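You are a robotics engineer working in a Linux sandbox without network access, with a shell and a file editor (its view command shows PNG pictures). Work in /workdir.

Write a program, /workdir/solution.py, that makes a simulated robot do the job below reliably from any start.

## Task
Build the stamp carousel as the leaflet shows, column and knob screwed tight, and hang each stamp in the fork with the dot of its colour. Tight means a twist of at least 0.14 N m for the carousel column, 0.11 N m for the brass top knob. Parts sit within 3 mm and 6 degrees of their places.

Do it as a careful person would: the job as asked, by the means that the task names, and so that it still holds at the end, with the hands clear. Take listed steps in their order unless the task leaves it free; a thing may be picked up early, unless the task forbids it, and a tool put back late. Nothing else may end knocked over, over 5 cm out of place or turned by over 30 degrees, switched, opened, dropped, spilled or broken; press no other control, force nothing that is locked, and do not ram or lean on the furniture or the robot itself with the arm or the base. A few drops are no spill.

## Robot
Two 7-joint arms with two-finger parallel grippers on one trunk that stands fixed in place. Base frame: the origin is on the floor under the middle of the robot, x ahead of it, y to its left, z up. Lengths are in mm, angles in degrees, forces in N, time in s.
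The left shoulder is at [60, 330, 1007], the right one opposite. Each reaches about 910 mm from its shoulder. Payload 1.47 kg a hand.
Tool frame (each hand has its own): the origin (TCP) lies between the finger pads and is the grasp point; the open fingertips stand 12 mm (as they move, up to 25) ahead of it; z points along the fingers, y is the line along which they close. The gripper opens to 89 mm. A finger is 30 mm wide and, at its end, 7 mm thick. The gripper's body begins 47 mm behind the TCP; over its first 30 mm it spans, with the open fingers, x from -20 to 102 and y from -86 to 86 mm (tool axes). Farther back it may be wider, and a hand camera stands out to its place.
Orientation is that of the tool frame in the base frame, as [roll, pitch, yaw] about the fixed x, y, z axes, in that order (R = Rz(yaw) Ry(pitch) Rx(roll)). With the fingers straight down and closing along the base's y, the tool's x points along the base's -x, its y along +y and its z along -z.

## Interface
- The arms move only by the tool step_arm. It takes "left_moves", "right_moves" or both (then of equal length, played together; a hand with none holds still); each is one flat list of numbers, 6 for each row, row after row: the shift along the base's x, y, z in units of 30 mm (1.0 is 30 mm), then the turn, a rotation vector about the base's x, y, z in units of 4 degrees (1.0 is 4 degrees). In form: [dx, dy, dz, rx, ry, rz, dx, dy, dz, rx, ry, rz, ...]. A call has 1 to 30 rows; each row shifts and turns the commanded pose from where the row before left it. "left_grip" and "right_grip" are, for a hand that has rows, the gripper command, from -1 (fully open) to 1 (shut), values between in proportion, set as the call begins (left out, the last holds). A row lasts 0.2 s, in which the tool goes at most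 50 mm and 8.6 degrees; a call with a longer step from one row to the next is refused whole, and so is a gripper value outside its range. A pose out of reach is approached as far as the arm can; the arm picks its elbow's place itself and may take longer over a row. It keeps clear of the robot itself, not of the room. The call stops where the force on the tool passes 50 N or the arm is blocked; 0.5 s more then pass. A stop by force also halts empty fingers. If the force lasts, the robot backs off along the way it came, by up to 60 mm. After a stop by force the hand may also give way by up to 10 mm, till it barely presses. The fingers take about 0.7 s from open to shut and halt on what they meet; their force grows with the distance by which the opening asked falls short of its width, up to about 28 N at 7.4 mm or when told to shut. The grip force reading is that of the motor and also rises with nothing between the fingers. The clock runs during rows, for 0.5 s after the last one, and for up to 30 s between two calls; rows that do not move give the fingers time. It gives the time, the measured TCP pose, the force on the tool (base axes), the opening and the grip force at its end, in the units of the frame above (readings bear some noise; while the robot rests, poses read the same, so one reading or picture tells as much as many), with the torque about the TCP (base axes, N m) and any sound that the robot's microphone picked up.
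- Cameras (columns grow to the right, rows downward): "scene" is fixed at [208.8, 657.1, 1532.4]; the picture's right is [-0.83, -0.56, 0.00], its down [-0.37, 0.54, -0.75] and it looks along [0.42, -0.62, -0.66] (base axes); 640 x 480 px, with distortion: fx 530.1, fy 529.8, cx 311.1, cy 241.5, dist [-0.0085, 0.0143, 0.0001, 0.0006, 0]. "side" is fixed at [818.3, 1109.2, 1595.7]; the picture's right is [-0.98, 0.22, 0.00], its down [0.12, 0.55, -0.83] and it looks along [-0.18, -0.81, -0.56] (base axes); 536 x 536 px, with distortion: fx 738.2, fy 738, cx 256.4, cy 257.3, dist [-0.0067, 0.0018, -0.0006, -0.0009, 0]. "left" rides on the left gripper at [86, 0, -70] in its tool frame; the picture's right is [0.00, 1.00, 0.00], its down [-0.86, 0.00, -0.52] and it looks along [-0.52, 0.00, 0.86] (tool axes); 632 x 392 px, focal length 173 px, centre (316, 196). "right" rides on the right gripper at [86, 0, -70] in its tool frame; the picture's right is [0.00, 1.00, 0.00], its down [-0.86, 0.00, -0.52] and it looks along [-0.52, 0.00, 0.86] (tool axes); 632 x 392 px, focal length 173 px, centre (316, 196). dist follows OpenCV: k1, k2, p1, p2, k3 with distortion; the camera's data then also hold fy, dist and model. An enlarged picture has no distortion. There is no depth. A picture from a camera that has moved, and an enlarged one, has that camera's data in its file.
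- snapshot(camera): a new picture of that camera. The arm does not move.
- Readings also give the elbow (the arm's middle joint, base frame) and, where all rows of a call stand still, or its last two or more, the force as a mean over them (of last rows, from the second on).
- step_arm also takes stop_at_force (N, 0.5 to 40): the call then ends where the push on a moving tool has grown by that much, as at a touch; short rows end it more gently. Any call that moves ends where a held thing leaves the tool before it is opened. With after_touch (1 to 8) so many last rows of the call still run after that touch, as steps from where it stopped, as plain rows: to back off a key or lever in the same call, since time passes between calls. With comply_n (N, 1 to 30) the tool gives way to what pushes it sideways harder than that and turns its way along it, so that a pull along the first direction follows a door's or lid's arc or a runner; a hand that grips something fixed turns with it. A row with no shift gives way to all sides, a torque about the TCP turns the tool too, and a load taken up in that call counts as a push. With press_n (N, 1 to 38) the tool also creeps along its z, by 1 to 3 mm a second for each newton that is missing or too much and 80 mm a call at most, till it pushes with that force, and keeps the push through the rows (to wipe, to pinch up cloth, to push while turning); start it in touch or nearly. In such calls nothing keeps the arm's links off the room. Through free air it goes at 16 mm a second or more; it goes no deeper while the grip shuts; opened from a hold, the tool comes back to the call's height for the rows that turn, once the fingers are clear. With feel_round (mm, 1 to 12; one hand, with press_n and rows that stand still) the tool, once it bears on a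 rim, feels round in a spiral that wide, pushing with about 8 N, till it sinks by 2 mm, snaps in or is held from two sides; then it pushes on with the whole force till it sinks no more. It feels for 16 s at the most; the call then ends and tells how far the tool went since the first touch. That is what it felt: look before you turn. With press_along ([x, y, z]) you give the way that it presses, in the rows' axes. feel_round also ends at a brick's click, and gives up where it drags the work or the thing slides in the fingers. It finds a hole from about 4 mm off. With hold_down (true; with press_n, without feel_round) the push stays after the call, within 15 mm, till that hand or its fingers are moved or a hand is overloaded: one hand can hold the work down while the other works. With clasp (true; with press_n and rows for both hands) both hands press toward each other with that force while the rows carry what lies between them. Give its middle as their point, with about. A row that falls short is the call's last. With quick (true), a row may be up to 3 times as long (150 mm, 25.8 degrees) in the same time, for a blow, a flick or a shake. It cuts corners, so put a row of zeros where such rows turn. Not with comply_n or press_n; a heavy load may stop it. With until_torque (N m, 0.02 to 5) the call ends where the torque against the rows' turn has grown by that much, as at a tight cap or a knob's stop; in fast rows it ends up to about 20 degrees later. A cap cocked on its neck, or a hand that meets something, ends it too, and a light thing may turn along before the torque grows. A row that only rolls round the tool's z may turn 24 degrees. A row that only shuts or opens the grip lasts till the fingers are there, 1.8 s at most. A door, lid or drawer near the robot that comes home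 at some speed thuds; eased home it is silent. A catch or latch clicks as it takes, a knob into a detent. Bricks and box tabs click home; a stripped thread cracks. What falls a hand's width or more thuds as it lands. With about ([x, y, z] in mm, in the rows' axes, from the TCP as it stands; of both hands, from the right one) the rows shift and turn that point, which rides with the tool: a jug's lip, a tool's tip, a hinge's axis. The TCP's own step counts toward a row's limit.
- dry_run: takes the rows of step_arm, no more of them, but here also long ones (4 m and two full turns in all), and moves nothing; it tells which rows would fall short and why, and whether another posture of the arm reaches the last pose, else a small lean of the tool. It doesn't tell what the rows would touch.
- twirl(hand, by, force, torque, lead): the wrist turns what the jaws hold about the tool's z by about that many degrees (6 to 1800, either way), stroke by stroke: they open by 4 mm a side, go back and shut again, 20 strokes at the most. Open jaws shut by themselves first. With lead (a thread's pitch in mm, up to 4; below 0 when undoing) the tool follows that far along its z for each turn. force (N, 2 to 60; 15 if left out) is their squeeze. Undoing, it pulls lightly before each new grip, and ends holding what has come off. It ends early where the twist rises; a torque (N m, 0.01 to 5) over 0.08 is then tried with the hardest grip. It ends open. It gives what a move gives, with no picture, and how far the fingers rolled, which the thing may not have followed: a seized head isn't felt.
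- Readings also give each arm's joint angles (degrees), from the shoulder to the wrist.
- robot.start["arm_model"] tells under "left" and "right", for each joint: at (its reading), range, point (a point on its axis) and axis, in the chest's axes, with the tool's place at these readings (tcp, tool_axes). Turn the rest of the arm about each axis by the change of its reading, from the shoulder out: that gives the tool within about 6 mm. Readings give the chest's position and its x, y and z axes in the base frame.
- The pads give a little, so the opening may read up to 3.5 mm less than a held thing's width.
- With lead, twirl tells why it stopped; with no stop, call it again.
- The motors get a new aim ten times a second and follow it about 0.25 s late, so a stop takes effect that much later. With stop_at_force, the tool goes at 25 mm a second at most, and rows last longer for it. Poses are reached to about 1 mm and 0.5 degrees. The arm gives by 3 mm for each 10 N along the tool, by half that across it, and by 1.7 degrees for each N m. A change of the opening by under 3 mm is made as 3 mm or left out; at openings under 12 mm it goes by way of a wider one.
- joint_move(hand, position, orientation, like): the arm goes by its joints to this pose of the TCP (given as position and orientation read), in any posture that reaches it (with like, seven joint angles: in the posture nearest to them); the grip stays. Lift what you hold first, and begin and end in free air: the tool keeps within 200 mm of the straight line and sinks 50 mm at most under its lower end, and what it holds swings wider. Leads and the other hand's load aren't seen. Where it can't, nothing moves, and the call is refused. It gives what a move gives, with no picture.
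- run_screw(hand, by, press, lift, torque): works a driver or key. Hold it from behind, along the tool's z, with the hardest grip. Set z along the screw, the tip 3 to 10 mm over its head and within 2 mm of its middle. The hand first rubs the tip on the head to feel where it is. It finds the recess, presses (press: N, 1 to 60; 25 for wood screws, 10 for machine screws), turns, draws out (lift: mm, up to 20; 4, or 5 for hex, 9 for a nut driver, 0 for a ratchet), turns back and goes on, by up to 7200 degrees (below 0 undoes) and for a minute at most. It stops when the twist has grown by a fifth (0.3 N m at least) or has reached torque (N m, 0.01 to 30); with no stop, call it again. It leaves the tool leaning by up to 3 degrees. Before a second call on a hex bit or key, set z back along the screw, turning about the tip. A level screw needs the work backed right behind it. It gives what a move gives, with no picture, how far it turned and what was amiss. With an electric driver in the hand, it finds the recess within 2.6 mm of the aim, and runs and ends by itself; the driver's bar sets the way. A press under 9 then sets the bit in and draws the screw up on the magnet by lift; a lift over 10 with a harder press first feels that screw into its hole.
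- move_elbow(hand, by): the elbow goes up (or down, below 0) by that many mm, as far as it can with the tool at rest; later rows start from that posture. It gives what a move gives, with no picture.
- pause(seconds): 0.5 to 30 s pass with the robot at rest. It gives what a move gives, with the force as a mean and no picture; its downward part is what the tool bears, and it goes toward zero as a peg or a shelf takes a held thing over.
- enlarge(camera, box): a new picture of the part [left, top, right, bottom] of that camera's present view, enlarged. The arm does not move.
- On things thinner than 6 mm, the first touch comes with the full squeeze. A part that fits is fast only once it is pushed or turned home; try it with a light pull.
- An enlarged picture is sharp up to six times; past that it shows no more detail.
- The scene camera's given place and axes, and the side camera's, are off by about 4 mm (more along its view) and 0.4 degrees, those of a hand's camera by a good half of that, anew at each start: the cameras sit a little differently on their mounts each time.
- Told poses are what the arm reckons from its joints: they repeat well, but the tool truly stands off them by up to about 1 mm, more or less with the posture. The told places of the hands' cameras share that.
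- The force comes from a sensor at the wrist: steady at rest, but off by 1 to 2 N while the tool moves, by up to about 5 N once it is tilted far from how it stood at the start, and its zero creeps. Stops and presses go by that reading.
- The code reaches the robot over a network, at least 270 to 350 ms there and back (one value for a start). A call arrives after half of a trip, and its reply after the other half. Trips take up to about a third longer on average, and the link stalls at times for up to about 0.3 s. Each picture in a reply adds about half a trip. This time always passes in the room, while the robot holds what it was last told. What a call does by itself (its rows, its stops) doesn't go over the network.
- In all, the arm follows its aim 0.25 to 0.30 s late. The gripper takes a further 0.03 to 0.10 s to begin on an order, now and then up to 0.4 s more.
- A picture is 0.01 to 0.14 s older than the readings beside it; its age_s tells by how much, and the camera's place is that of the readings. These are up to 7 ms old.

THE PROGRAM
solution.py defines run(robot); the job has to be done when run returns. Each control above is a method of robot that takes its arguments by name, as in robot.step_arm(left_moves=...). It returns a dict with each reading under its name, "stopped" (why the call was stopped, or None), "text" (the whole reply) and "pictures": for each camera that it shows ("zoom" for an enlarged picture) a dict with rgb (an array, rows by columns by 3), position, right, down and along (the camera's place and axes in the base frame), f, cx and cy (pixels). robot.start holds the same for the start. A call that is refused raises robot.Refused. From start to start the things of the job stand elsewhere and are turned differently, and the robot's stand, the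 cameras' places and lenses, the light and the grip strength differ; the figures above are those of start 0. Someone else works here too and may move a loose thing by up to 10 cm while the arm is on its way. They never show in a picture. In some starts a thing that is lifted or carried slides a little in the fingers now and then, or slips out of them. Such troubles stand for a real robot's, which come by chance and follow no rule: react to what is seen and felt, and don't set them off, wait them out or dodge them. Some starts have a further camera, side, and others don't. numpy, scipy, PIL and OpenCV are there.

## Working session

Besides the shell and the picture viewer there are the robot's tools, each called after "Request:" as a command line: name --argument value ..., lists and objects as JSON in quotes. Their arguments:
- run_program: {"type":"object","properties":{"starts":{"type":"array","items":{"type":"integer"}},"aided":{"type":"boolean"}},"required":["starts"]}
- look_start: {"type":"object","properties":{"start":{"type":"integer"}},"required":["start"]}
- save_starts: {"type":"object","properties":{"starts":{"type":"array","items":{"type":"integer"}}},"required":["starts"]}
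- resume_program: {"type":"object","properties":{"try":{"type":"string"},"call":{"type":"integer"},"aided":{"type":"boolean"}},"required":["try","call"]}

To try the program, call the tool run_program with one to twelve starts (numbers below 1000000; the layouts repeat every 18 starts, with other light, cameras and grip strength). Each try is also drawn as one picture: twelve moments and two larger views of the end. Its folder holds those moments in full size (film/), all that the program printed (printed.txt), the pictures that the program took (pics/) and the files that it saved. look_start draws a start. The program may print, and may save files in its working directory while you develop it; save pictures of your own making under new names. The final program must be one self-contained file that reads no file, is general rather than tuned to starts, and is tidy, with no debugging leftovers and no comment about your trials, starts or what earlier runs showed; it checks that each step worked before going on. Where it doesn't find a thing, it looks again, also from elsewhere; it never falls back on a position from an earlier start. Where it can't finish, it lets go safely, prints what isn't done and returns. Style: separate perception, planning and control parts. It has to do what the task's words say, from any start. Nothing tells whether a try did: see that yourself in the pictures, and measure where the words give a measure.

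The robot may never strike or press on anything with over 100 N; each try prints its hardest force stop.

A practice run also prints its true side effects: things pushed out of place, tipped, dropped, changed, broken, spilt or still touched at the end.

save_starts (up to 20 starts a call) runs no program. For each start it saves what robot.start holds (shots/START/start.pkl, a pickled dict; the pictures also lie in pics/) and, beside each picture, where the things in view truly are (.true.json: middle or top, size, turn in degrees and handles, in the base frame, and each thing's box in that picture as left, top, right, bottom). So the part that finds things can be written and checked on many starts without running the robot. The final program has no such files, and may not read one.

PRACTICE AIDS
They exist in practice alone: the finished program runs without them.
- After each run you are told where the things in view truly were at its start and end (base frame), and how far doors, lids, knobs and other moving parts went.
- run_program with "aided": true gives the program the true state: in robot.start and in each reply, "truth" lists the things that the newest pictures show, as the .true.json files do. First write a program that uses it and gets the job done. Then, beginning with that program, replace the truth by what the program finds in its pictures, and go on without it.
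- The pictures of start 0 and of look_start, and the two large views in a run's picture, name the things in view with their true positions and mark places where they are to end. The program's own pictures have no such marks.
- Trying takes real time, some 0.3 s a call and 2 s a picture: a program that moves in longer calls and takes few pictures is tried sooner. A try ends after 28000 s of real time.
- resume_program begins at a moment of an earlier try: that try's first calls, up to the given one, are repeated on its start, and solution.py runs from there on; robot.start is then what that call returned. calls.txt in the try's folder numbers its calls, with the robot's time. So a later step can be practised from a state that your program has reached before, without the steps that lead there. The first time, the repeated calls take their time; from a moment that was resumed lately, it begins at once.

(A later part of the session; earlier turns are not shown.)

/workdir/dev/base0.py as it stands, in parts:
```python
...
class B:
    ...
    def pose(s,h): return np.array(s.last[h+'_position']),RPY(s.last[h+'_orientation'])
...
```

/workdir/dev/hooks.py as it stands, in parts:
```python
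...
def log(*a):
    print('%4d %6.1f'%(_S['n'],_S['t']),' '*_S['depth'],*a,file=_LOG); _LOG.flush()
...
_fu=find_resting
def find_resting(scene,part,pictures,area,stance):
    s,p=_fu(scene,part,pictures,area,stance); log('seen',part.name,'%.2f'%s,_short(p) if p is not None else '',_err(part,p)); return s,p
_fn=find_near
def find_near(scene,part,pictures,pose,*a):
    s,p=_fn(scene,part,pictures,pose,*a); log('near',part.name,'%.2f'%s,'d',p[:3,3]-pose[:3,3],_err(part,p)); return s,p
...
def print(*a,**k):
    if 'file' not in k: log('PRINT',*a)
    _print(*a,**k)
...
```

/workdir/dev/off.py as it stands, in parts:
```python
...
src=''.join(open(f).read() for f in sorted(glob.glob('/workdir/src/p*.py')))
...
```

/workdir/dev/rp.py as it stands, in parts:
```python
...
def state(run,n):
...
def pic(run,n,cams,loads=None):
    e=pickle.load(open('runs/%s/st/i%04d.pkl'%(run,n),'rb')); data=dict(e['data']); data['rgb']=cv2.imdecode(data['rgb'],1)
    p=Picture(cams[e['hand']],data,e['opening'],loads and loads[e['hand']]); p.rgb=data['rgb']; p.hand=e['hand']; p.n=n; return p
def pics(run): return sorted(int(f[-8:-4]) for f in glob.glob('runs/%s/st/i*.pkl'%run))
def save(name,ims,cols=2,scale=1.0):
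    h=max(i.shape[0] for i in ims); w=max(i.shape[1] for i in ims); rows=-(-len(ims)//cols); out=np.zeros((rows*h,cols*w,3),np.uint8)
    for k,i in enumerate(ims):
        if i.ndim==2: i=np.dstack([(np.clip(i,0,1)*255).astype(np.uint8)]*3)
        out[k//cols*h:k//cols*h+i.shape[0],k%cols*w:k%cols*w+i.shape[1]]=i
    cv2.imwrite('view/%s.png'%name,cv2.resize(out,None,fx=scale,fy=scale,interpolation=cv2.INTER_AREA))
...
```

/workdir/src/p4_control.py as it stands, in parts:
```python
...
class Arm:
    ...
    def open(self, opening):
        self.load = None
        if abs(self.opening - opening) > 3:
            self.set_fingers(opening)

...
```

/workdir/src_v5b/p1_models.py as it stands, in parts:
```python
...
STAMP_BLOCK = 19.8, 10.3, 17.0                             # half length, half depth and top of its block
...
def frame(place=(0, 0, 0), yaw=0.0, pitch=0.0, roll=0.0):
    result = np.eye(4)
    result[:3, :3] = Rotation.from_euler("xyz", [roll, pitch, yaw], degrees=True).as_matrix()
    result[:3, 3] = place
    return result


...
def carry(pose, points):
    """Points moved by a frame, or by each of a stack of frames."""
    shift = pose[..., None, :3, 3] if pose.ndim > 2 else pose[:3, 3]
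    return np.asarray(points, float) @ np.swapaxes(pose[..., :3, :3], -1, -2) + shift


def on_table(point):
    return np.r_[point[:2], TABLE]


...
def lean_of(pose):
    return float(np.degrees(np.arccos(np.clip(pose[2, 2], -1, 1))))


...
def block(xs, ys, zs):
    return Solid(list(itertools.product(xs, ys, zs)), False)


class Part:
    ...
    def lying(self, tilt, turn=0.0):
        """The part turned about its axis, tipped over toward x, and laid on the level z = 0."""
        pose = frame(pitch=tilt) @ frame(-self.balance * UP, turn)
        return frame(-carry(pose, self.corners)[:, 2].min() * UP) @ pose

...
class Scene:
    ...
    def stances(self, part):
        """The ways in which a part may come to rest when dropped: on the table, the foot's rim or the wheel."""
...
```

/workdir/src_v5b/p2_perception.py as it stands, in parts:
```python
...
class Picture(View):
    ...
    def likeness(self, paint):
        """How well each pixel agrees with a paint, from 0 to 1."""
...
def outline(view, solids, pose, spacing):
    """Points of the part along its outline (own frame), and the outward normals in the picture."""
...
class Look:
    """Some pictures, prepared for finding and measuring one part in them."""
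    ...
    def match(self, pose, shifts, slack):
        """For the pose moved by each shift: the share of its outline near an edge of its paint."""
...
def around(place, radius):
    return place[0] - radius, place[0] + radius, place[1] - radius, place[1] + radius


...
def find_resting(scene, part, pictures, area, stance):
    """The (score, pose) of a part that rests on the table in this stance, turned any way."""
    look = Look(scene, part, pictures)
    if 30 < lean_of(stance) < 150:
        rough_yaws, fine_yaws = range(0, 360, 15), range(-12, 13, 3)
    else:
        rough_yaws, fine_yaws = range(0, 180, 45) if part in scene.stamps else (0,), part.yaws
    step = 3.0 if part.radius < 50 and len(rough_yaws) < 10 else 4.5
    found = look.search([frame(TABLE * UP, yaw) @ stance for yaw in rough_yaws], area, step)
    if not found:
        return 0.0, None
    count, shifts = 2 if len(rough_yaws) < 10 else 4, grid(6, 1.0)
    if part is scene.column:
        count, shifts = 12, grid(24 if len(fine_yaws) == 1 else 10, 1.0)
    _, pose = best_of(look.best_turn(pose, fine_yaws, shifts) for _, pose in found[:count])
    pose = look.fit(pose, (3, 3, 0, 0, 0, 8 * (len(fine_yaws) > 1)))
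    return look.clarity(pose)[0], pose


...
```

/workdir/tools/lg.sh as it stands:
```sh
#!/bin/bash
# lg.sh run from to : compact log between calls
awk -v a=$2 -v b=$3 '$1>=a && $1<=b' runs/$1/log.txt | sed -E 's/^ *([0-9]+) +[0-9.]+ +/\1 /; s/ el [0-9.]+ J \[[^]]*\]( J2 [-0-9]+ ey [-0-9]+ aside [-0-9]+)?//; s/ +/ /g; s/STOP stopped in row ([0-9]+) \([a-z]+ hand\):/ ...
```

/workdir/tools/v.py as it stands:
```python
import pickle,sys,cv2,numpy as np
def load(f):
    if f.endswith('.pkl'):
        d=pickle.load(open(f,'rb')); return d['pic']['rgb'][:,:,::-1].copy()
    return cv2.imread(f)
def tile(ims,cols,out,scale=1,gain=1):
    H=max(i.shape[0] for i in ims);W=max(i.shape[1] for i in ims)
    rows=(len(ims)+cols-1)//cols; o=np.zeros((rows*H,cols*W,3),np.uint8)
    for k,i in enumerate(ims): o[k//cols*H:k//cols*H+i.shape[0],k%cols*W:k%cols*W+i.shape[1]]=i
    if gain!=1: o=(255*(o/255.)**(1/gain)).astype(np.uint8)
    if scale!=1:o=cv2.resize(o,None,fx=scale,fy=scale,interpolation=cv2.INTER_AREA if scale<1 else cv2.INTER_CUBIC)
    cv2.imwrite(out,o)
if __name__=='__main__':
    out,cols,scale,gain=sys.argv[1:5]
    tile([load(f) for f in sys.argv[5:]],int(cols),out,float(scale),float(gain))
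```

```bash
cd /workdir; tools/lg.sh 019_start66 355 395 170; echo; tools/lg.sh 019_start70 575 600 170 | grep "hanging\|near yel\|load"; echo;  tools/lg.sh 019_start73 560 600 170 | grep "hanging\|near gre\|load"
```

```text
355 . r 4 [ 583.9 -111.2 971.1 -61. 0.1] F [ 0.5 -0.2 -0.4] tw 0.010 w 24.0 
356 . r 18 f2.5 [565.3 -74.6 970.4 -61. 0.1] F [ 0.7 -0.6 -0.5] tw 0.000 w 24.0 
356 > turn_wheel yellow stamp
357 . r 18 f4.0 [595.3 -24.1 971. -1.1 0. ] F [ 0.1 -0.4 -0.6] tw 0.010 w 24.0 
357 > put_home yellow stamp
358 . r 5 [596. -24.2 966.8 -1.1 0. ] F [ 0.9 -0.4 -0.4] tw -0.000 w 24.0 
359 . r 12 f1.7 [591.9 -24.7 967.2 -1.1 0. ] F [ 0.9 -0.3 -0.1] tw -0.000 w 24.0 STOP 10 touch
360 . r 3 [592.7 -24.1 967.1 -1.1 0. ] F [ 0.2 0. -0.2] tw 0.010 w 24.0 
361 . r 14 f2.0 [592.8 -24.3 959. -1.1 -0.1] F [0.7 0. 0.6] tw 0.010 w 24.0 STOP 12 touch
361 > release
362 . r 1 {'right_grip': -0.03370786516853941} [592.8 -24.3 959. -1.1 0. ] F [ 0.8 -0.3 0. ] tw 0.020 w 45.6 
363 . r 6 [593. -24.3 993.2 -1.1 0. ] F [ 0.6 -0.1 -0.3] tw 0.020 w 45.6 
363 > review yellow stamp
364 . r 1 {'right_grip': -1.0} [593. -24.3 993.1 -1.1 0. ] F [ 0.4 -0.2 -0.2] tw 0.010 w 88.3 
365 . r 8 [ 477.7 -26.9 1032.6 4. 15.1] F [ 1.2 -1.3 -0.6] tw 0.002 w 88.3 
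367 . r 15 [ 530.1 -80. 1032.8 84.2 14.9] F [ 0.9 -0.8 -1.2] tw 0.018 w 88.3 
368 near wheel 0.94 d [ 0.02 -0.6 0. ] ERR [-0.06 -0.55 0.5 ] yaw -0.5 tilt 0
368 near yellow stamp 0.82 d [-1.2 0.48 0. ] ERR [-0.67 -0.51 0. ] yaw 4.6 tilt 0
368 near green stamp 0.73 d [0.93 0.37 0. ] ERR [-0.59 0.09 0. ] yaw 0.2 tilt 0
368 near blue stamp 0.83 d [0.5 1.26 0. ] ERR [-0.6 0.43 0. ] yaw 1.0 tilt 0
368 > look_at_side yellow stamp (-1)
368 > park
369 . r 22 [ 399.2 -499.6 1130.2 -24.6 -0.2] F [ 0.4 -0.1 -0.5] tw 0.010 w 88.3 
370 . r joint 0 {'position': [400.0, -500.0, 1130.0], 'orientation': [180.0, 0.0, -24.999999999999996], 'like': [-26.56505117707799, 0.0, 0.0, 104.7, -0.0, 106.7, 0.0]} [
371 . r 25 [707.8 -69.3 938. 79.8 14.9] F [ 1. -1.1 -0.9] tw 0.017 w 88.3 
372 hanging yellow stamp sharp 30.2 lab 1.00 misturn -4.5 ERR [-0.67 -0.51 0. ] yaw 0.1 tilt 0
372 < review None ['yel'] ERR [-0.06 -0.55 0.5 ] yaw -0.5 tilt 0
372 PRINT Trouble: the yellow stamp does not hang right
372 > recover
373 . r 13 f6.0 [708.3 -69.3 983.6 79.8 14.9] F [ 1.1 -0.9 -1. ] tw 0.019 w 88.3 
373 > hang yellow stamp
373 > review yellow stamp
374 . r 10 [ 525.9 -80.6 1033.3 80.6 15.2] F [ 1.4 -0.5 -0.8] tw 0.007 w 88.3 
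376 . r 15 [ 477.7 -23.8 1034. 0.8 15.3] F [ 1.2 -1. -0.9] tw 0.004 w 88.3 
377 near wheel 0.94 d [-0.14 -0.14 0. ] ERR [-0.2 -0.69 0.5 ] yaw -0.4 tilt 0
377 near yellow stamp 0.79 d [-1.26 0.51 0. ] ERR [-0.88 -0.58 0. ] yaw 0.1 tilt 0
377 near green stamp 0.71 d [ 0.92 -0.07 0. ] ERR [-0.78 -0.45 0. ] yaw 0.2 tilt 0
377 near blue stamp 0.86 d [0.79 0.7 0. ] ERR [-0.49 -0.29 0. ] yaw 1.0 tilt 0
377 > look_at_side yellow stamp (-1)
378 . r 18 [707.4 -70. 938.6 79.6 14.9] F [ 1.4 -1.1 -1.1] tw 0.013 w 88.3 
379 hanging yellow stamp sharp 29.4 lab 1.00 misturn -4.5 ERR [-0.88 -0.58 0. ] yaw 0.1 tilt 0
379 < review None ['yel'] ERR [-0.2 -0.69 0.5 ] yaw -0.4 tilt 0
379 > retake yellow stamp
380 . r 1 {'right_grip': -0.03370786516853941} [707.4 -69.9 938.7 79.7 14.9] F [ 1.2 -0.7 -1.3] tw 0.011 w 46.3 
381 . r 18 [ 591.6 -24.8 1006.6 -1.2 0.2] F [ 0.7 0. -0.4] tw 0.010 w 46.3 
381 > grip yellow stamp [ 0. 0. 82.] 94.5/180.0 24.00
382 . r 5 [591.4 -24.7 986.7 -1.2 0.2] F [ 0.6 0.1 -0.1] tw -0.000 w 46.3 
383 . r 8 f4.0 [591.3 -24.2 960.5 -1.2 0.1] F [ 0.7 -0.1 -0.1] tw 0.010 w 46.3 
384 . r 3 [591.3 -24.1 960.7 -1.2 0.2] F [ 0.7 -0.2 -0.5] tw 0.010 w 46.3 
385 . r 1 {'right_grip': 1.0} [591.2 -24.3 961. -1.5 -0.1] F [ 0.7 -0.2 -0.1] tw 0.009 w 24.0 
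386 . r 4 f6.0 [591.1 -24.6 966.1 -1.5 -0.1] F [ 1. -0.5 -0.5] tw 0.019 w 24.0 
386 > put_home yellow stamp
387 . r 5 [595.9 -25.2 966.3 3.3 0. ] F [ 0.2 0.3 -0.4] tw 0.010 w 24.0 
388 . r 12 f1.7 [590.1 -25.4 966.5 3.3 0. ] F [ 1.1 -0.3 -0.1] tw 0.010 w 24.0 STOP 12 touch
389 . r 3 [591.4 -25.5 966.4 3.3 0. ] F [ 0.5 0. -0.4] tw 0.010 w 24.0 
390 . r 13 f2.0 [591.7 -24.9 959.7 3.3 -0.1] F [ 0.8 -0.4 0.1] tw 0.009 w 24.0 STOP 10 touch
390 > release
391 . r 1 {'right_grip': -0.03370786516853941} [591.6 -24.9 959.7 3.3 -0.1] F [ 0.7 -0.4 -0.5] tw 0.019 w 45.6 
392 . r 6 [591.3 -24.9 993.7 3.3 0. ] F [ 1. -0.2 -0.2] tw 0.009 w 45.6 
392 > review yellow stamp
393 . r 1 {'right_grip': -1.0} [591.3 -24.9 993.6 3.3 -0.1] F [ 0.7 -0.3 -0.2] tw 0.009 w 88.8 
394 . r 8 [ 478.3 -17.1 1032.8 -7. 14.8] F [ 0.9 -0.8 -0.5] tw 0.002 w 88.8 

582 near yellow stamp 0.78 d [-1.74 1.59 0. ] ERR [-0.61 -0.38 0. ] yaw -2.0 tilt 0
584 hanging yellow stamp sharp 28.8 lab 1.00 misturn 0.9 ERR [-0.61 -0.38 0. ] yaw -1.0 tilt 0
589 near yellow stamp 0.72 d [-1.44 2.2 0. ] ERR [-0.52 -0.37 0. ] yaw -1.0 tilt 0
591 hanging yellow stamp sharp 18.8 lab 0.86 misturn 1.4 ERR [-0.52 -0.37 0. ] yaw -0.5 tilt 0

566 load green stamp d [-0.01 0. 1.12] rot [ 0. -0. -0.01] end [-0.01 0. 1.12] w 24.2 ERR [ 0.48 -0.41 -2.22] yaw 0.1 tilt 1
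568 load green stamp d [ 0. -0. 0.25] rot [ 0. -0. 0.21] end [-0. -0. 0.25] w 24.2 ERR [-0.56 1.24 -1.37] yaw -1.0 tilt 1
580 near green stamp 0.69 d [0.56 1.01 0. ] ERR [ 1.22 -0.24 0. ] yaw -9.5 tilt 0
582 hanging green stamp sharp 44.5 lab 1.00 misturn 9.6 ERR [ 1.22 -0.24 0. ] yaw -0.0 tilt 0
587 near green stamp 0.66 d [0.59 0.86 0. ] ERR [ 1.41 -0.42 0. ] yaw -0.0 tilt 0
589 hanging green stamp sharp 36.6 lab 1.00 misturn 9.6 ERR [ 1.41 -0.42 0. ] yaw -0.0 tilt 0
```

```bash
cd /workdir; sed -n 1,60p dev/off.py; cat > dev/t35.py <<'E'
exec(open('/workdir/dev/rp.py').read())
run='019_start70'
print(pics(run)[55:75])
ims=[]
for ns in ((310,312),(316,),(389,391)):
    S,cams,loads,T,by=state(run,ns[-1]); st=by['black stamp']; P=[pic(run,n,cams) for n in ns]
    S2,*_,by2=state(run,393) if 0 else (None,0,None)
    t=T['black office stamp']; pose=frame(on_table(np.array(t['centre'],float)),55.8-90+90)@st.falls[0]
    print(t)
    for p in P:
        ims+= [p.rgb[:,:,::-1].copy(), p.likeness('black')]
save('k',ims[:8],2)
E
python3 dev/t35.py
```

```text
import sys,glob,pickle,time,importlib.util
sys.path[:0]=['tools']
src=''.join(open(f).read() for f in sorted(glob.glob('/workdir/src/p*.py')))
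exec(compile(src,'sol','exec'),globals())
from v import tile
np.set_printoptions(precision=2,suppress=True,linewidth=200)
TN={'leaflet':'stamp carousel leaflet','foot':'iron carousel foot','wheel':'carousel wheel','column':'carousel column','knob':'brass top knob'}
def tname(p): return TN.get(p.name,p.name.replace('stamp','office stamp'))
def LP(f,cam,hand):
    d=pickle.load(open(f,'rb')); p=Picture(cam,d['pic'],d['state'][hand+'_width']); p.rgb=d['pic']['rgb']; return p
def draw(pic,items,gain=1.4,cover=None):
    im=(255*(pic.rgb[:,:,::-1]/255.)**(1/gain)).astype(np.uint8).copy()
    if cover is not None: im[cover>4000]=im[cover>4000]//2+np.array([0,0,90],np.uint8)
    for solids,pose in items:
        rim,_=outline(pic,solids,pose,3.0)
        for p in pic.project(carry(pose,rim)): cv2.circle(im,(int(p[0]*16),int(p[1]*16)),10,(0,255,0),-1,cv2.LINE_AA,4)
    return im
def loadD(d):
    R=pickle.load(open(d+'/D.pkl','rb')); cams={h:Camera() for h in SHOULDERS}; out=[]
    for e in R['D']:
        data=dict(e['data']); data['rgb']=cv2.imdecode(data['rgb'],1); p=Picture(cams[e['hand']],data,e['opening']); p.rgb=data['rgb']; p.tag=e['tag']; p.hand=e['hand']; p.truth=e['truth']; out.append(p)
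    for h in cams: learn_table_tint([p for p in out if p.hand==h and p.tag=='survey'])
    S=Scene(); S.leaflet.pose=R['leaflet']; T=out[-1].truth
    for p in S.parts[1:]: t=T[tname(p)]; p.pose=frame([*t['centre'][:2],800],t['yaw']+(30 if p is S.wheel else 0))
    S.note_table()
    return S,cams,out
def camstr(c): return '%s %s'%(c.error[:3,3],Rotation.from_matrix(c.error[:3,:3]).as_rotvec(degrees=True))
def loadC(d):
    S,cams,P=loadD(d); cal=pickle.load(open('dev/cal12.pkl','rb'))
    for h in cams: cams[h].error=cal[d,h]
    return S,cams,P
[200, 206, 211, 213, 215, 217, 220, 221, 227, 229, 240, 242, 244, 245, 251, 253, 287, 289, 291, 294]
{'name': 'black office stamp', 'centre': [653.0, -326.0, 812.0], 'size': [40.0, 24.0, 74.0], 'yaw': -125.0, 'tilt': 89, 'foot_top_z': [799.0, 824.0]}
{'name': 'black office stamp', 'centre': [653.0, -326.0, 812.0], 'size': [40.0, 24.0, 74.0], 'yaw': -125.0, 'tilt': 89, 'foot_top_z': [799.0, 824.0]}
{'name': 'black office stamp', 'centre': [653.0, -326.0, 812.0], 'size': [40.0, 24.0, 74.0], 'yaw': -125.0, 'tilt': 89, 'foot_top_z': [799.0, 824.0]}
```

View /workdir/view/k.png

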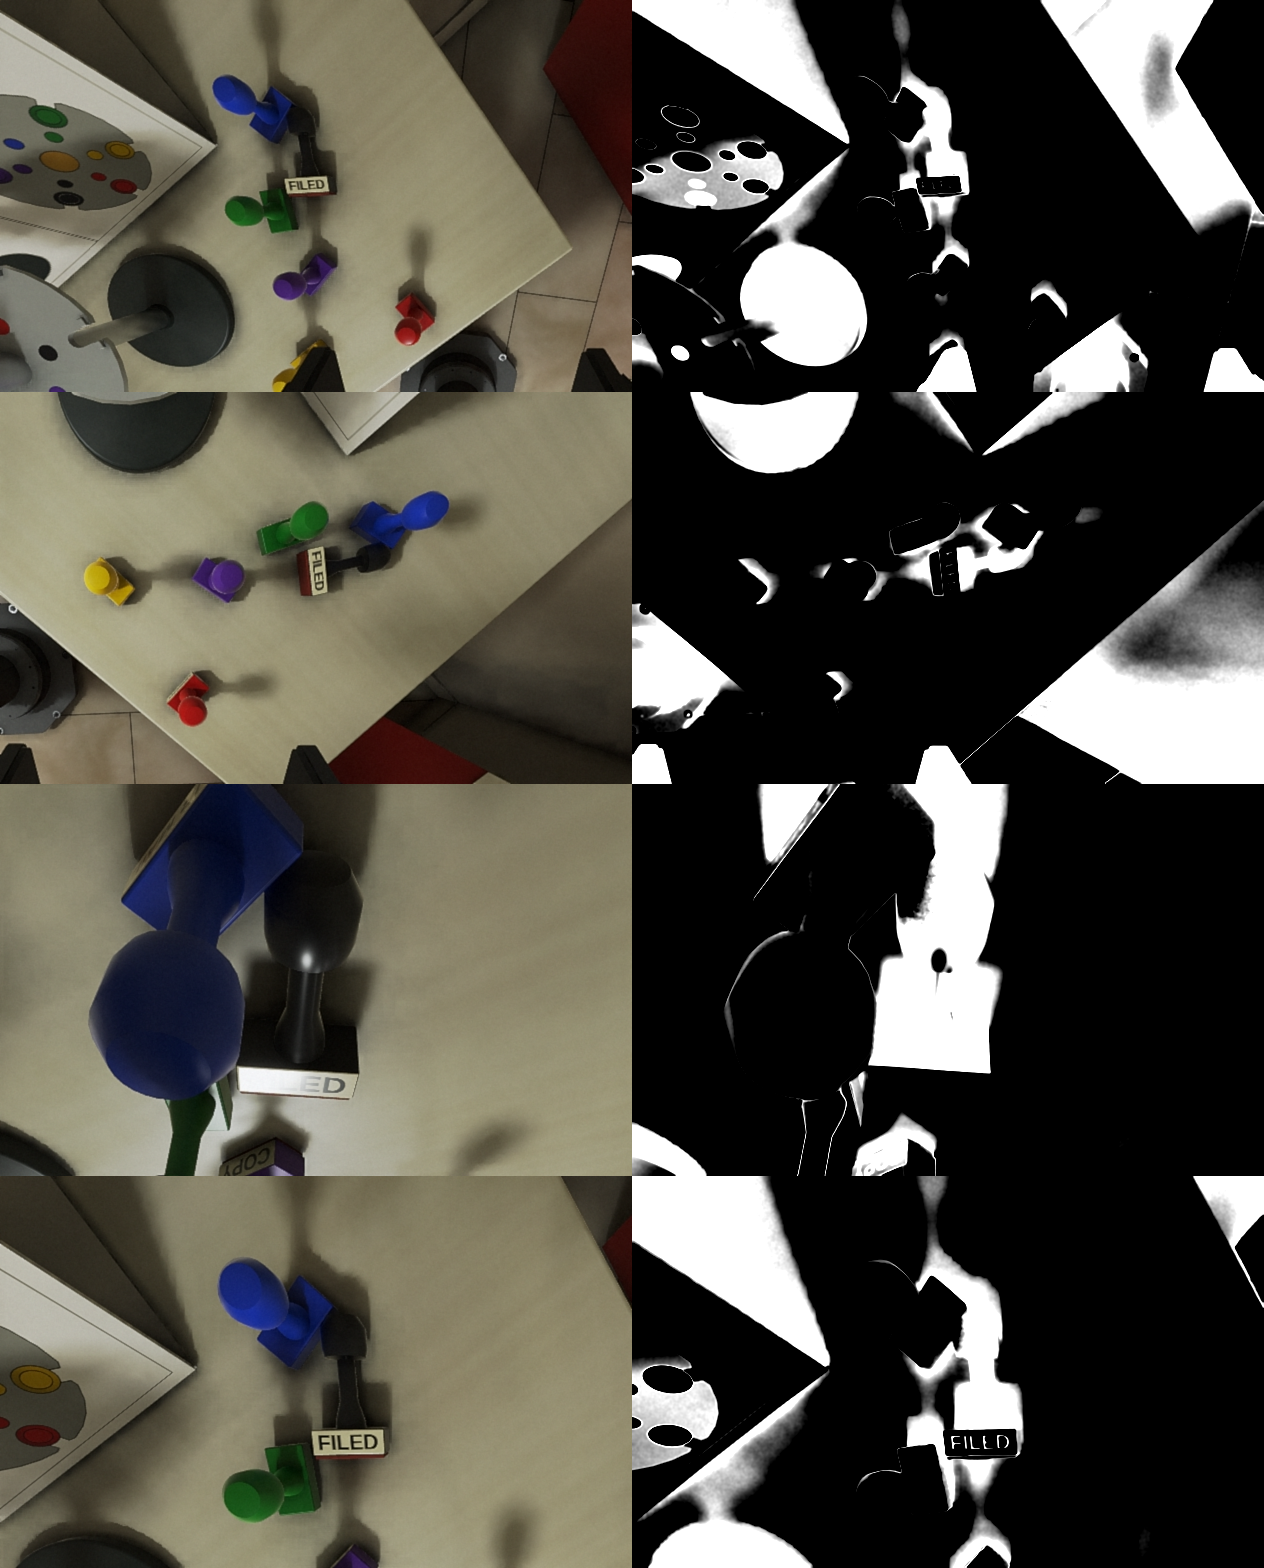

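```bash
cd /workdir; cat > dev/t36.py <<'E'
# collect look_round cases with fallen parts
import re,glob,pickle,os
cases=[]
for run in sorted(glob.glob('runs/01[5679]_*')+glob.glob('runs/02*')):
    if not os.path.isdir(run+'/st'): continue
    have=sorted(int(f[-8:-4]) for f in glob.glob(run+'/st/i*.pkl')); L=open(run+'/log.txt').read().splitlines(); seen=set()
    for i,l in enumerate(L):
        m=re.match(r' *(\d+) +[\d.]+ +> look_round (.*) (\d+)$',l)
        if not m: continue
        n=int(m[1]); ns=[k for k in have if k>n][:2]
        if len(ns)<2: continue
        d=pickle.load(open(run+'/st/p%04d.pkl'%ns[1],'rb')); name=m[2]
        t=d['truth'].get({'wheel':'carousel wheel','column':'carousel column','knob':'brass top knob','foot':'iron carousel foot'}.get(name,name.replace('stamp','office stamp')))
        if not t or t['centre'][2]<790 or 'stamp' not in name: continue
        key=(name,tuple(t['centre']),m[3])
        if key in seen: continue
        seen.add(key); cases.append((run[5:],name,int(m[3]),ns,t)); print(run[5:],name,m[3],ns,t['centre'],t['tilt'],t['yaw'])
pickle.dump(cases,open('dev/lying.pkl','wb'))
E
python3 dev/t36.py
```

```text
015_start3 yellow stamp 130 [213, 215] [560.0, -95.0, 837.0] 0 -75.0
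015_start4 blue stamp 130 [261, 263] [553.0, -142.0, 816.0] 99 109.0
015_start4 blue stamp 130 [286, 288] [509.0, -57.0, 812.0] 89 -177.0
015_start4 blue stamp 130 [364, 366] [507.0, -31.0, 812.0] 89 -176.0
015_start4 blue stamp 130 [388, 390] [406.0, -238.0, 812.0] 89 -150.0
015_start7 black stamp 130 [309, 311] [537.0, -83.0, 816.0] 99 45.0
015_start9 black stamp 130 [374, 376] [521.0, -246.0, 837.0] 0 -170.0
017_start60 red stamp 130 [279, 281] [610.0, -137.0, 837.0] 0 -65.0
017_start63 purple stamp 130 [226, 228] [568.0, -250.0, 837.0] 0 90.0
017_start64 yellow stamp 130 [207, 209] [705.0, -222.0, 812.0] 89 -11.0
017_start64 yellow stamp 130 [218, 220] [707.0, -225.0, 812.0] 89 -17.0
017_start64 yellow stamp 130 [229, 231] [703.0, -227.0, 812.0] 89 -17.0
017_start64 yellow stamp 130 [249, 251] [699.0, -229.0, 812.0] 89 -17.0
017_start64 yellow stamp 130 [260, 262] [695.0, -231.0, 812.0] 89 -17.0
017_start64 yellow stamp 130 [273, 275] [691.0, -233.0, 812.0] 89 -17.0
017_start64 yellow stamp 30 [287, 289] [691.0, -233.0, 812.0] 89 -17.0
017_start64 yellow stamp 130 [298, 300] [688.0, -235.0, 812.0] 89 -17.0
017_start64 yellow stamp 130 [309, 311] [685.0, -237.0, 812.0] 89 -17.0
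019_start66 yellow stamp 130 [331, 333] [583.0, -108.0, 837.0] 0 29.0
019_start66 black stamp 130 [461, 463] [488.0, -161.0, 812.0] 89 163.0
019_start67 purple stamp 130 [367, 369] [600.0, -70.0, 837.0] 0 -177.0
019_start67 black stamp 130 [429, 431] [658.0, -88.0, 837.0] 0 73.0
019_start67 green stamp 130 [555, 557] [623.0, 26.0, 837.0] 0 5.0
019_start70 green stamp 130 [174, 176] [543.0, -57.0, 837.0] 0 -152.0
019_start70 black stamp 130 [310, 312] [653.0, -326.0, 812.0] 89 -125.0
019_start70 black stamp 30 [353, 355] [653.0, -326.0, 812.0] 89 -125.0
019_start72 yellow stamp 130 [425, 427] [694.0, -27.0, 837.0] 0 24.0
019_start72 black stamp 130 [466, 468] [601.0, 92.0, 918.0] 13 -95.0
019_start72 black stamp 30 [480, 482] [601.0, 92.0, 918.0] 13 -95.0
019_start73 yellow stamp 130 [262, 264] [585.0, -14.0, 837.0] 0 -33.0
019_start73 green stamp 130 [325, 327] [508.0, 30.0, 816.0] 99 -178.0
019_start73 green stamp 130 [351, 353] [684.0, -60.0, 812.0] 89 61.0
019_start73 green stamp 130 [374, 376] [643.0, -23.0, 812.0] 89 30.0
019_start73 green stamp 130 [532, 534] [661.0, -47.0, 812.0] 89 -10.0
019_start77 red stamp 130 [297, 299] [605.0, -134.0, 837.0] 0 -6.0
019_start77 blue stamp 130 [428, 430] [490.0, 43.0, 837.0] 0 82.0
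```

```bash
cd /workdir; cat > dev/t37.py <<'E'
exec(open('/workdir/dev/rp.py').read())
cases=pickle.load(open('dev/lying.pkl','rb'))
for k,(run,name,rad,ns,t) in enumerate(cases):
    if t['tilt']==13 or (run=='017_start64' and ns[0] not in (207,287)) or k%2!=int(sys.argv[1]): continue
    try: S,cams,loads,T,by=state(run,ns[1])
    except Exception as e: print(run,'skip'); continue
    st=by[name]; P=[pic(run,n,cams) for n in ns]; st.is_lost=True; t0=time.time()
    f=[find_resting(S,st,P,around(st.spot,rad),s) for s in S.stances(st)]
    b=max(range(3),key=lambda i:f[i][0]+0.08*(i==0)); e=[None if p is None else np.linalg.norm((carry(p,(0,0,37))-t['centre'])[:2]) for _,p in f]
    true={0:0,89:1,99:2}[t['tilt']]
    print(run,name[:6],ns[0],'true',true,'got',b,' '.join('%.2f(%s)'%(s,'-' if x is None else '%.0f'%x) for (s,_),x in zip(f,e)),'OK' if b==true and e[b]<3.5 else 'BAD','%.0fs'%(time.time()-t0))
E
(python3 dev/t37.py 0 > /tmp/a0 2>&1 &  python3 dev/t37.py 1 > /tmp/a1 2>&1; wait); sort /tmp/a0 /tmp/a1; tools/lg.sh 019_start73 314 560 150 | grep "pick\|seen.* 0\.[5-9]\|set_down\|PRINT\|load green\|> find\|STEP" | head -70
```

```text
015_start3 yellow 213 true 0 got 0 0.77(1) 0.26(17) 0.32(22) OK 1s
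015_start4 blue s 261 true 2 got 2 0.58(9) 0.52(3) 0.71(4) BAD 1s
015_start4 blue s 286 true 1 got 1 0.49(13) 0.82(2) 0.61(3) OK 1s
015_start4 blue s 364 true 1 got 1 0.50(15) 0.84(2) 0.65(2) OK 1s
015_start4 blue s 388 true 1 got 1 0.31(23) 0.81(1) 0.73(1) OK 1s
015_start7 black  309 true 2 got 2 0.48(6) 0.53(1) 0.74(1) OK 1s
015_start9 black  374 true 0 got 0 0.78(1) 0.41(17) 0.46(16) OK 1s
017_start60 red st 279 true 0 got 0 0.83(1) 0.28(15) 0.29(16) OK 1s
017_start63 purple 226 true 0 got 0 0.80(1) 0.27(30) 0.29(15) OK 1s
017_start64 yellow 207 true 1 got 1 0.22(27) 0.59(2) 0.53(3) OK 1s
017_start64 yellow 287 true 1 got 1 0.27(15) 0.61(2) 0.50(1) OK 1s
019_start66 black  461 true 1 got 1 0.43(94) 0.51(4) 0.47(8) BAD 2s
019_start66 yellow 331 true 0 got 0 0.82(1) 0.39(27) 0.35(29) OK 1s
019_start67 black  429 true 0 got 0 0.79(0) 0.32(21) 0.43(21) OK 2s
019_start67 green  555 true 0 got 0 0.85(0) 0.35(17) 0.41(19) OK 1s
019_start67 purple 367 true 0 got 0 0.80(0) 0.27(28) 0.30(15) OK 1s
019_start70 black  310 true 1 got 2 0.27(6) 0.30(11) 0.48(3) BAD 2s
019_start70 black  353 true 1 got 2 0.36(3) 0.42(6) 0.49(2) BAD 1s
019_start70 green  174 true 0 got 0 0.78(1) 0.33(27) 0.28(20) OK 1s
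019_start72 yellow 425 true 0 got 0 0.87(1) 0.37(28) 0.32(16) OK 1s
019_start73 green  325 true 2 got 2 0.23(29) 0.47(3) 0.64(3) OK 1s
019_start73 green  351 true 1 got 1 0.27(19) 0.68(0) 0.61(1) OK 1s
019_start73 green  374 true 1 got 1 0.23(11) 0.69(1) 0.52(3) OK 1s
019_start73 green  532 true 1 got 1 0.28(11) 0.74(2) 0.60(1) OK 1s
019_start73 yellow 262 true 0 got 0 0.78(0) 0.39(25) 0.33(16) OK 1s
019_start77 blue s 428 true 0 got 0 0.84(0) 0.27(29) 0.28(17) OK 1s
019_start77 red st 297 true 0 got 0 0.78(1) 0.35(28) 0.35(17) OK 1s
317 PRINT Trouble: the green stamp slipped out of the fingers
323 > find green stamp
327 seen green stamp 0.64 [547.2 31.1 822.2] -178.5/99.1 ERR [2.72 0.19 0.39] yaw -0.5 tilt 99
327 > pick green stamp T(left to [-105. 64.] lean 0 [656. -48. 797.])False 
334 seen green stamp 0.86 [545.2 31.7 822.2] -177.9/99.1 ERR [0.67 0.37 0.39] yaw 0.1 tilt 99
340 load green stamp d [ 0.36 -0. 0.51] rot [-0. -0. -0.] end [ 0.36 -0. 0.51] w 24.2 ERR [ 0.55 -0.03 -0.4 ] yaw 1.1 tilt 99
340 < pick True 
340 > set_down [656. -48. 797.] -105.0/0.0
341 PRINT Trouble: the green stamp slipped out of the fingers
347 > find green stamp
353 seen green stamp 0.68 [652. -41.5 810.2] 60.7/88.4 ERR [ 0.21 0.42 -0.75] yaw -0.3 tilt 89
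353 seen green stamp 0.61 [650.6 -45.7 822.2] -25.3/99.1 ERR [-0.34 -1.31 4.39] yaw -86.3 tilt 89
353 > pick green stamp T(left to [-60. 5.] lean 88 [623. 9. 810.])False 
358 seen green stamp 0.72 [651.2 -41.7 810.2] 60.8/88.4 ERR [-0.57 0.25 -0.75] yaw -0.2 tilt 89
364 load green stamp d [-0.04 0. 0.5 ] rot [-0. 0. -0.] end [-0.04 0. 0.5 ] w 40.2 ERR [-0.92 0.42 -0.85] yaw -0.2 tilt 89
364 < pick True 
364 > set_down [623.2 8.9 810.2] 30.0/88.4
366 load green stamp d [ 0.02 -0. -0.18] rot [0. 0. 0.] end [ 0.02 -0. -0.18] w 40.2 ERR [-0.56 -0.15 -0.48] yaw 3.1 tilt 89
371 > find green stamp
376 seen green stamp 0.69 [624.1 10. 810.2] 30.1/88.4 ERR [-0.39 0.98 -0.75] yaw 0.1 tilt 89
376 seen green stamp 0.52 [618.4 5.5 822.2] -53.2/99.1 ERR [-2.73 -0.78 4.39] yaw -83.2 tilt 89
376 > pick green stamp T(right to [-90. -43.] lean 0 [612. -4. 797.])False 
383 seen green stamp 0.78 [623.9 10.3 810.2] 30.2/88.4 ERR [-0.45 1.32 -0.75] yaw 0.2 tilt 89
389 load green stamp d [ 0.56 0. -0.57] rot [ 0. -0. -0.] end [ 0.56 0. -0.57] w 24.2 ERR [-0.38 0.96 0.64] yaw 0.7 tilt 89
389 < pick True 
389 > set_down [612. -4. 797.] 180.0/0.0
390 PRINT Trouble: the green stamp slipped out of the fingers
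390 === STEP 7 call 390
393 seen blue stamp 0.87 [ 510.5 -264.2 800. ] -53.1/0.0 ERR [1.54 0.8 0. ] yaw -0.1 tilt 0
397 > pick blue stamp T(right to [62. 20.] lean 0 [615. 118. 879.])True 
401 seen blue stamp 0.78 [ 509.5 -264.8 800. ] 128.3/0.0 ERR [0.48 0.2 0. ] yaw -178.7 tilt 0
407 < pick True 
425 === STEP 8 call 425
430 > pick red stamp T(right to [ 2. 10.] lean 0 [516. 171. 879.])True 
434 seen red stamp 0.82 [ 717.9 -265.5 800. ] -60.1/0.0 ERR [0.92 0.49 0. ] yaw 0.9 tilt 0
440 < pick True 
457 === STEP 9 call 457
459 seen purple stamp 0.84 [567. -79.4 800. ] -96.9/0.0 ERR [ 1.99 -0.37 0. ] yaw 0.1 tilt 0
464 > pick purple stamp T(left to [-119. 0.] lean 0 [613. 172. 879.])True 
469 seen purple stamp 0.77 [565.9 -78.9 800. ] 84.0/0.0 ERR [0.92 0.1 0. ] yaw -179.0 tilt 0
475 < pick True 
491 === STEP 10 call 491
493 seen black stamp 0.81 [476.6 -63.3 800. ] -99.6/0.0 ERR [ 1.6 -0.31 0. ] yaw -0.6 tilt 0
497 > pick black stamp T(left to [-89. 0.] lean 0 [564. 200. 879.])True 
501 seen black stamp 0.83 [475.7 -63.2 800. ] 81.0/0.0 ERR [ 0.7 -0.18 0. ] yaw -180.0 tilt 0
507 < pick True 
524 === STEP 11 call 524
528 > find green stamp
534 seen green stamp 0.74 [669.2 -9.7 810.2] -10.2/88.4 ERR [ 1.63 0.93 -0.75] yaw -0.2 tilt 89
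534 seen green stamp 0.60 [665.1 -9.2 822.2] -96.5/99.1 ERR [-0.02 1.5 4.39] yaw -86.5 tilt 89
534 > pick green stamp T(right to [-75. -43.] lean 0 [656. -4. 797.])False 
538 seen green stamp 0.79 [669.1 -9.1 810.2] -10.3/88.4 ERR [ 1.47 1.51 -0.75] yaw -0.3 tilt 89
544 load green stamp d [ 1.2 -0. -1.2] rot [ 0. -0. -0.] end [ 1.2 -0. -1.2] w 24.2 ERR [1.09 1.36 1.04] yaw -0.3 tilt 89
544 < pick True 
544 > set_down [656. -4. 797.] -165.0/0.0
546 load green stamp d [ 0.24 -0. 0.25] rot [-0.57 0. -0.61] end [ 0.24 -0.01 0.25] w 24.2 ERR [-0.13 -1.46 -1.87] yaw 0.7 tilt 1
553 seen green stamp 0.88 [657.7 -3.9 800. ] 14.3/0.0 ERR [ 0.71 -0.91 0. ] yaw -179.7 tilt 0
557 > pick green stamp T(right to [91. 0.] lean 0 [566. 87. 879.])True 
560 seen green stamp 0.86 [657.3 -4.1 800. ] -165.9/0.0 ERR [ 0.31 -1.07 0. ] yaw 0.1 tilt 0
```

```bash
cd /workdir; tools/lg.sh 019_start73 335 342 230; echo; tools/lg.sh 019_start73 384 391 230; echo; tools/lg.sh 019_start73 540 550 200; grep -h "PRINT.*slip\|PRINT.*slid" runs/019_start73/log.txt
```

```text
335 . l 5 [ 475.6 29.2 867.7 -178.1 -34.8] F [-1.3 0.2 0.5] tw -0.075 w 39.8 
336 . l 10 f4.0 [ 476.2 29.1 832.3 -178.1 -35.3] F [-1.3 0. 0.5] tw -0.074 w 39.8 
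337 . l 3 [ 476.2 29.1 832.4 -178.1 -35.3] F [-1.5 0.2 0.3] tw -0.078 w 39.8 
338 . l 1 {'left_grip': 1.0} [ 476.1 29.2 832.4 -178.1 -35.3] F [-1.5 0.2 0.4] tw -0.083 w 24.2 
339 . l 6 [ 476.1 28.8 855.3 -178.1 -35.2] F [-1.6 -0.2 0.1] tw -0.074 w 24.2 
340 load green stamp d [ 0.36 -0. 0.51] rot [-0. -0. -0.] end [ 0.36 -0. 0.51] w 24.2 ERR [ 0.55 -0.03 -0.4 ] yaw 1.1 tilt 99
340 < pick True 
340 > set_down [656. -48. 797.] -105.0/0.0
340 route 0.2s (475,29,22) (493,23,27) (522,6,19) (541,-13,17) (573,-23,12) (599,-31,21) (635,-41,25) (661,-27,22)
341 . l 22 [ 661.4 -26.5 886. -104.9 63.7] F [-1.2 0.9 0. ] tw -0.006 w 0.0 STOP 22 the held thing left the tool
341 PRINT Trouble: the green stamp slipped out of the fingers
341 > recover
342 . l 13 f6.0 [ 661.1 -27. 930.9 -105. 63.6] F [-0.7 1. 0.1] tw -0.001 w 0.0 
342 > hang green stamp
342 > review green stamp

384 . r 5 [660.5 -52.9 866.5 120.1 44.9] F [ 0.9 -0.8 -0.2] tw 0.015 w 40.6 
385 . r 10 f4.0 [660.4 -53.1 831.7 120. 44.9] F [ 1.2 -1.1 0.4] tw 0.021 w 40.6 
386 . r 3 [660.4 -53.1 831.9 120. 44.8] F [ 1.1 -1.2 0.5] tw 0.014 w 40.6 
387 . r 1 {'right_grip': 1.0} [660.4 -53. 832. 120.5 44.9] F [ 1.1 -0.8 0.6] tw 0.011 w 24.2 
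388 . r 6 [660.1 -53.1 854.5 120.5 44.8] F [ 0.9 -0.5 0.4] tw 0.024 w 24.2 
389 load green stamp d [ 0.56 0. -0.57] rot [ 0. -0. -0.] end [ 0.56 0. -0.57] w 24.2 ERR [-0.38 0.96 0.64] yaw 0.7 tilt 89
389 < pick True 
389 > set_down [612. -4. 797.] 180.0/0.0
389 route 0.1s (660,-53,23) (660,-53,20) (658,-51,18) (650,-47,18) (641,-41,19) (630,-34,17) (621,-28,17) (611,-22,22)
390 . r 30 [659.1 -52.2 874.2 68.2 22.9] F [ 1.2 -0.5 0.4] tw 0.008 w 0.0 STOP 10 the held thing left the tool
390 PRINT Trouble: the green stamp slipped out of the fingers
390 === STEP 7 call 390
390 > recover
391 . r 13 f6.0 [658.9 -52.1 920.3 68.2 22.9] F [ 1.2 -0.4 0.4] tw 0.016 w 0.0 
391 > hang blue stamp
391 > slide_in blue stamp
391 > fetch blue stamp 
391 > read_label blue stamp
391 > look_at_side blue stamp (-1,1)

540 . r 10 f4.0 [655.7 -81.2 831.8 79.9 45. ] F [0.4 0.1 0.9] tw 0.006 w 40.2 
541 . r 3 [655.7 -81.3 831.9 79.9 45. ] F [0.4 0.1 1. ] tw 0.013 w 40.2 
542 . r 1 {'right_grip': 1.0} [655.8 -81.3 831.9 79.9 45. ] F [0.5 0. 1. ] tw 0.007 w 24.2 
543 . r 6 [655.6 -81.5 854. 79.9 45. ] F [0.8 0.2 1. ] tw 0.007 w 24.2 
544 load green stamp d [ 1.2 -0. -1.2] rot [ 0. -0. -0.] end [ 1.2 -0. -1.2] w 24.2 ERR [1.09 1.36 1.04] yaw -0.3 tilt 89
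544 < pick True 
544 > set_down [656. -4. 797.] -165.0/0.0
544 route 0.1s (655,-81,24) (646,-80,18) (634,-79,14) (634,-69,17) (635,-53,20) (638,-38,17) (649,-29,18) (660,-21,22)
545 . r 29 [660.7 -21.6 894.5 -75.2 -43.2] F [0.4 0.1 0.7] tw 0.017 w 24.2 
546 load green stamp d [ 0.24 -0. 0.25] rot [-0.57 0. -0.61] end [ 0.24 -0.01 0.25] w 24.2 ERR [-0.13 -1.46 -1.87] yaw 0.7 tilt 1
547 . r 4 [660.5 -21.6 894.3 -75.7 -43.3] F [0.6 0.4 1. ] tw 0.015 w 24.2 
548 . r 7 f3.0 [660.7 -21.6 876.3 -75.7 -43.3] F [0.6 0.4 0.7] tw 0.010 w 24.2 
549 . r 30 f2.5 [660.4 -21.9 873.2 -75.7 -43.5] F [0.8 0.4 1.5] tw 0.013 w 24.2 STOP 7 touch
549 > release
550 . r 1 {'right_grip': -0.038202247191011285} [660.4 -21.9 873.1 -75.7 -43.4] F [0.8 0.5 1. ] tw 0.007 w 46.4 
  73  181.0  PRINT Trouble: the column slid far in the fingers
 153  436.7  PRINT Trouble: the wheel slipped out of the fingers
 254  788.7  PRINT Trouble: the yellow stamp slipped out of the fingers
 317  920.8  PRINT Trouble: the green stamp slipped out of the fingers
 341  978.9  PRINT Trouble: the green stamp slipped out of the fingers
 390 1098.6  PRINT Trouble: the green stamp slipped out of the fingers
```

```bash
cd /workdir; diff -r src src_v5b
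```

```text
diff -r src/p4_control.py src_v5b/p4_control.py
139,145d138
<     def lift_elbow(self):
<         """Bring the elbow back up if it has drifted aside, where it could meet the furniture."""
<         level = Posture(self.hand, self.q[None]).level[0]
<         if abs(np.cross(level, self.reading("elbow") - SHOULDERS[self.hand])[2]) > 45:
<             self.call("move_elbow", hand=self.hand, by=150)
<             self.aim = self.tool
< 
diff -r src/p5_job.py src_v5b/p5_job.py
44d43
<         arm.lift_elbow()
244c243
<             is_there = arm.feel(raised(q, -9), 2.5)
---
>             is_there = arm.feel(raised(q, -5), 2.5)
```

```bash
cd /workdir
cat > dev/t38.py <<'E'
exec(open('/workdir/dev/rp.py').read())
V=sys.argv[1]
_tr=Look.traces
def traces(self,picture,pose):
    r=_tr(self,picture,pose); part=self.part
    if part in self.scene.stamps and lean_of(pose)>30:
        L,D,T=STAMP_BLOCK
        if 'b' in V: r=r+[(*outline(picture,part.solids[:1],pose,1.8),'any')]
        if 'f' in V:
            up=pose[2,:3]
            face=block((-L,L),(np.sign(up[1])*D,),(3,T)) if abs(up[1])>0.7 else block((np.sign(up[0])*L,),(-D,D),(3,T))
            r=r+[(*outline(picture,[face],pose,1.8),'any')]
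    return r
Look.traces=traces
if 'c' in V:
    s=src[src.index('def find_resting'):src.index('def find_near')].replace('else 4, grid','else 12, grid'); exec(s)
cases=pickle.load(open('dev/lying.pkl','rb')); m=[]
for k,(run,name,rad,ns,t) in enumerate(cases):
    if t['tilt']==13 or (run=='017_start64' and ns[0] not in (207,287)): continue
    S,cams,loads,T,by=state(run,ns[1])
    st=by[name]; P=[pic(run,n,cams) for n in ns]; st.is_lost=True; t0=time.time()
    f=[find_resting(S,st,P,around(st.spot,rad),s) for s in S.stances(st)]
    sc=[f[i][0]+0.08*(i==0) for i in range(3)]
    b=int(np.argmax(sc)); e=[None if p is None else np.linalg.norm((carry(p,(0,0,37))-t['centre'])[:2]) for _,p in f]
    true={0:0,89:1,99:2}[t['tilt']]; m.append(sc[true]-max(sc[:true]+sc[true+1:]))
    if true: print(run,name[:6],ns[0],'true',true,'got',b,' '.join('%.2f(%s)'%(s,'-' if x is None else '%.0f'%x) for (s,_),x in zip(f,e)),'OK' if b==true and e[b]<4.5 else 'BAD','%.0fs'%(time.time()-t0))
print(V,'margins',np.round(sorted(m),2))
E
(python3 dev/t38.py cf > /tmp/a0 2>&1 &  python3 dev/t38.py cb > /tmp/a1 2>&1; wait); cat /tmp/a0 /tmp/a1;  python3 dev/t38.py c | grep "black\|margin"
```

```text
015_start4 blue s 261 true 2 got 2 0.58(9) 0.43(3) 0.73(4) OK 2s
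015_start4 blue s 286 true 1 got 1 0.49(13) 0.77(2) 0.52(6) OK 2s
015_start4 blue s 364 true 1 got 1 0.50(15) 0.82(2) 0.52(2) OK 2s
015_start4 blue s 388 true 1 got 1 0.31(23) 0.81(1) 0.67(2) OK 2s
015_start7 black  309 true 2 got 2 0.48(6) 0.44(1) 0.72(1) OK 2s
017_start64 yellow 207 true 1 got 1 0.22(27) 0.68(2) 0.54(3) OK 2s
017_start64 yellow 287 true 1 got 1 0.27(15) 0.70(2) 0.41(1) OK 2s
019_start66 black  461 true 1 got 2 0.43(94) 0.56(5) 0.57(5) BAD 2s
019_start70 black  310 true 1 got 2 0.27(6) 0.43(13) 0.44(3) BAD 3s
019_start70 black  353 true 1 got 2 0.36(3) 0.41(13) 0.45(2) BAD 2s
019_start73 green  325 true 2 got 2 0.23(29) 0.43(3) 0.64(2) OK 2s
019_start73 green  351 true 1 got 1 0.27(19) 0.72(1) 0.56(1) OK 2s
019_start73 green  374 true 1 got 1 0.23(11) 0.73(1) 0.44(3) OK 2s
019_start73 green  532 true 1 got 1 0.28(11) 0.73(2) 0.53(2) OK 2s
cf margins [-0.04 -0.01 -0.01  0.06  0.15  0.15  0.16  0.16  0.2   0.21  0.21  0.24  0.29  0.29  0.4   0.43  0.45  0.45  0.48  0.49  0.5   0.51  0.53  0.54  0.56  0.58  0.59]
015_start4 blue s 261 true 2 got 2 0.58(9) 0.43(3) 0.74(4) OK 2s
015_start4 blue s 286 true 1 got 1 0.49(13) 0.77(2) 0.55(4) OK 2s
015_start4 blue s 364 true 1 got 1 0.50(15) 0.81(2) 0.56(2) OK 2s
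015_start4 blue s 388 true 1 got 1 0.31(23) 0.77(1) 0.66(2) OK 2s
015_start7 black  309 true 2 got 2 0.48(6) 0.46(5) 0.75(1) OK 2s
017_start64 yellow 207 true 1 got 1 0.22(27) 0.66(3) 0.53(3) OK 2s
017_start64 yellow 287 true 1 got 1 0.27(15) 0.68(2) 0.40(1) OK 2s
019_start66 black  461 true 1 got 2 0.43(94) 0.55(4) 0.56(4) BAD 2s
019_start70 black  310 true 1 got 2 0.27(6) 0.39(5) 0.43(1) BAD 3s
019_start70 black  353 true 1 got 2 0.36(3) 0.41(13) 0.46(2) BAD 2s
019_start73 green  325 true 2 got 2 0.23(29) 0.41(3) 0.65(3) OK 2s
019_start73 green  351 true 1 got 1 0.27(19) 0.72(2) 0.55(1) OK 2s
019_start73 green  374 true 1 got 1 0.23(11) 0.69(1) 0.48(3) OK 2s
019_start73 green  532 true 1 got 1 0.28(11) 0.72(2) 0.55(3) OK 2s
cb margins [-0.05 -0.04 -0.    0.08  0.12  0.12  0.17  0.17  0.19  0.21  0.21  0.24  0.24  0.28  0.36  0.39  0.4   0.4   0.41  0.43  0.45  0.47  0.48  0.49  0.49  0.52  0.54]
015_start7 black  309 true 2 got 2 0.48(6) 0.53(1) 0.74(1) OK 2s
019_start66 black  461 true 1 got 2 0.43(94) 0.51(4) 0.55(4) BAD 2s
019_start70 black  310 true 1 got 2 0.27(6) 0.44(4) 0.48(3) BAD 2s
019_start70 black  353 true 1 got 2 0.36(3) 0.42(6) 0.49(2) BAD 1s
c margins [-0.06 -0.05 -0.04  0.05  0.06  0.07  0.08  0.11  0.14  0.17  0.17  0.18  0.19  0.21  0.4   0.45  0.47  0.5   0.51  0.52  0.52  0.54  0.57  0.58  0.59  0.61  0.63]
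```

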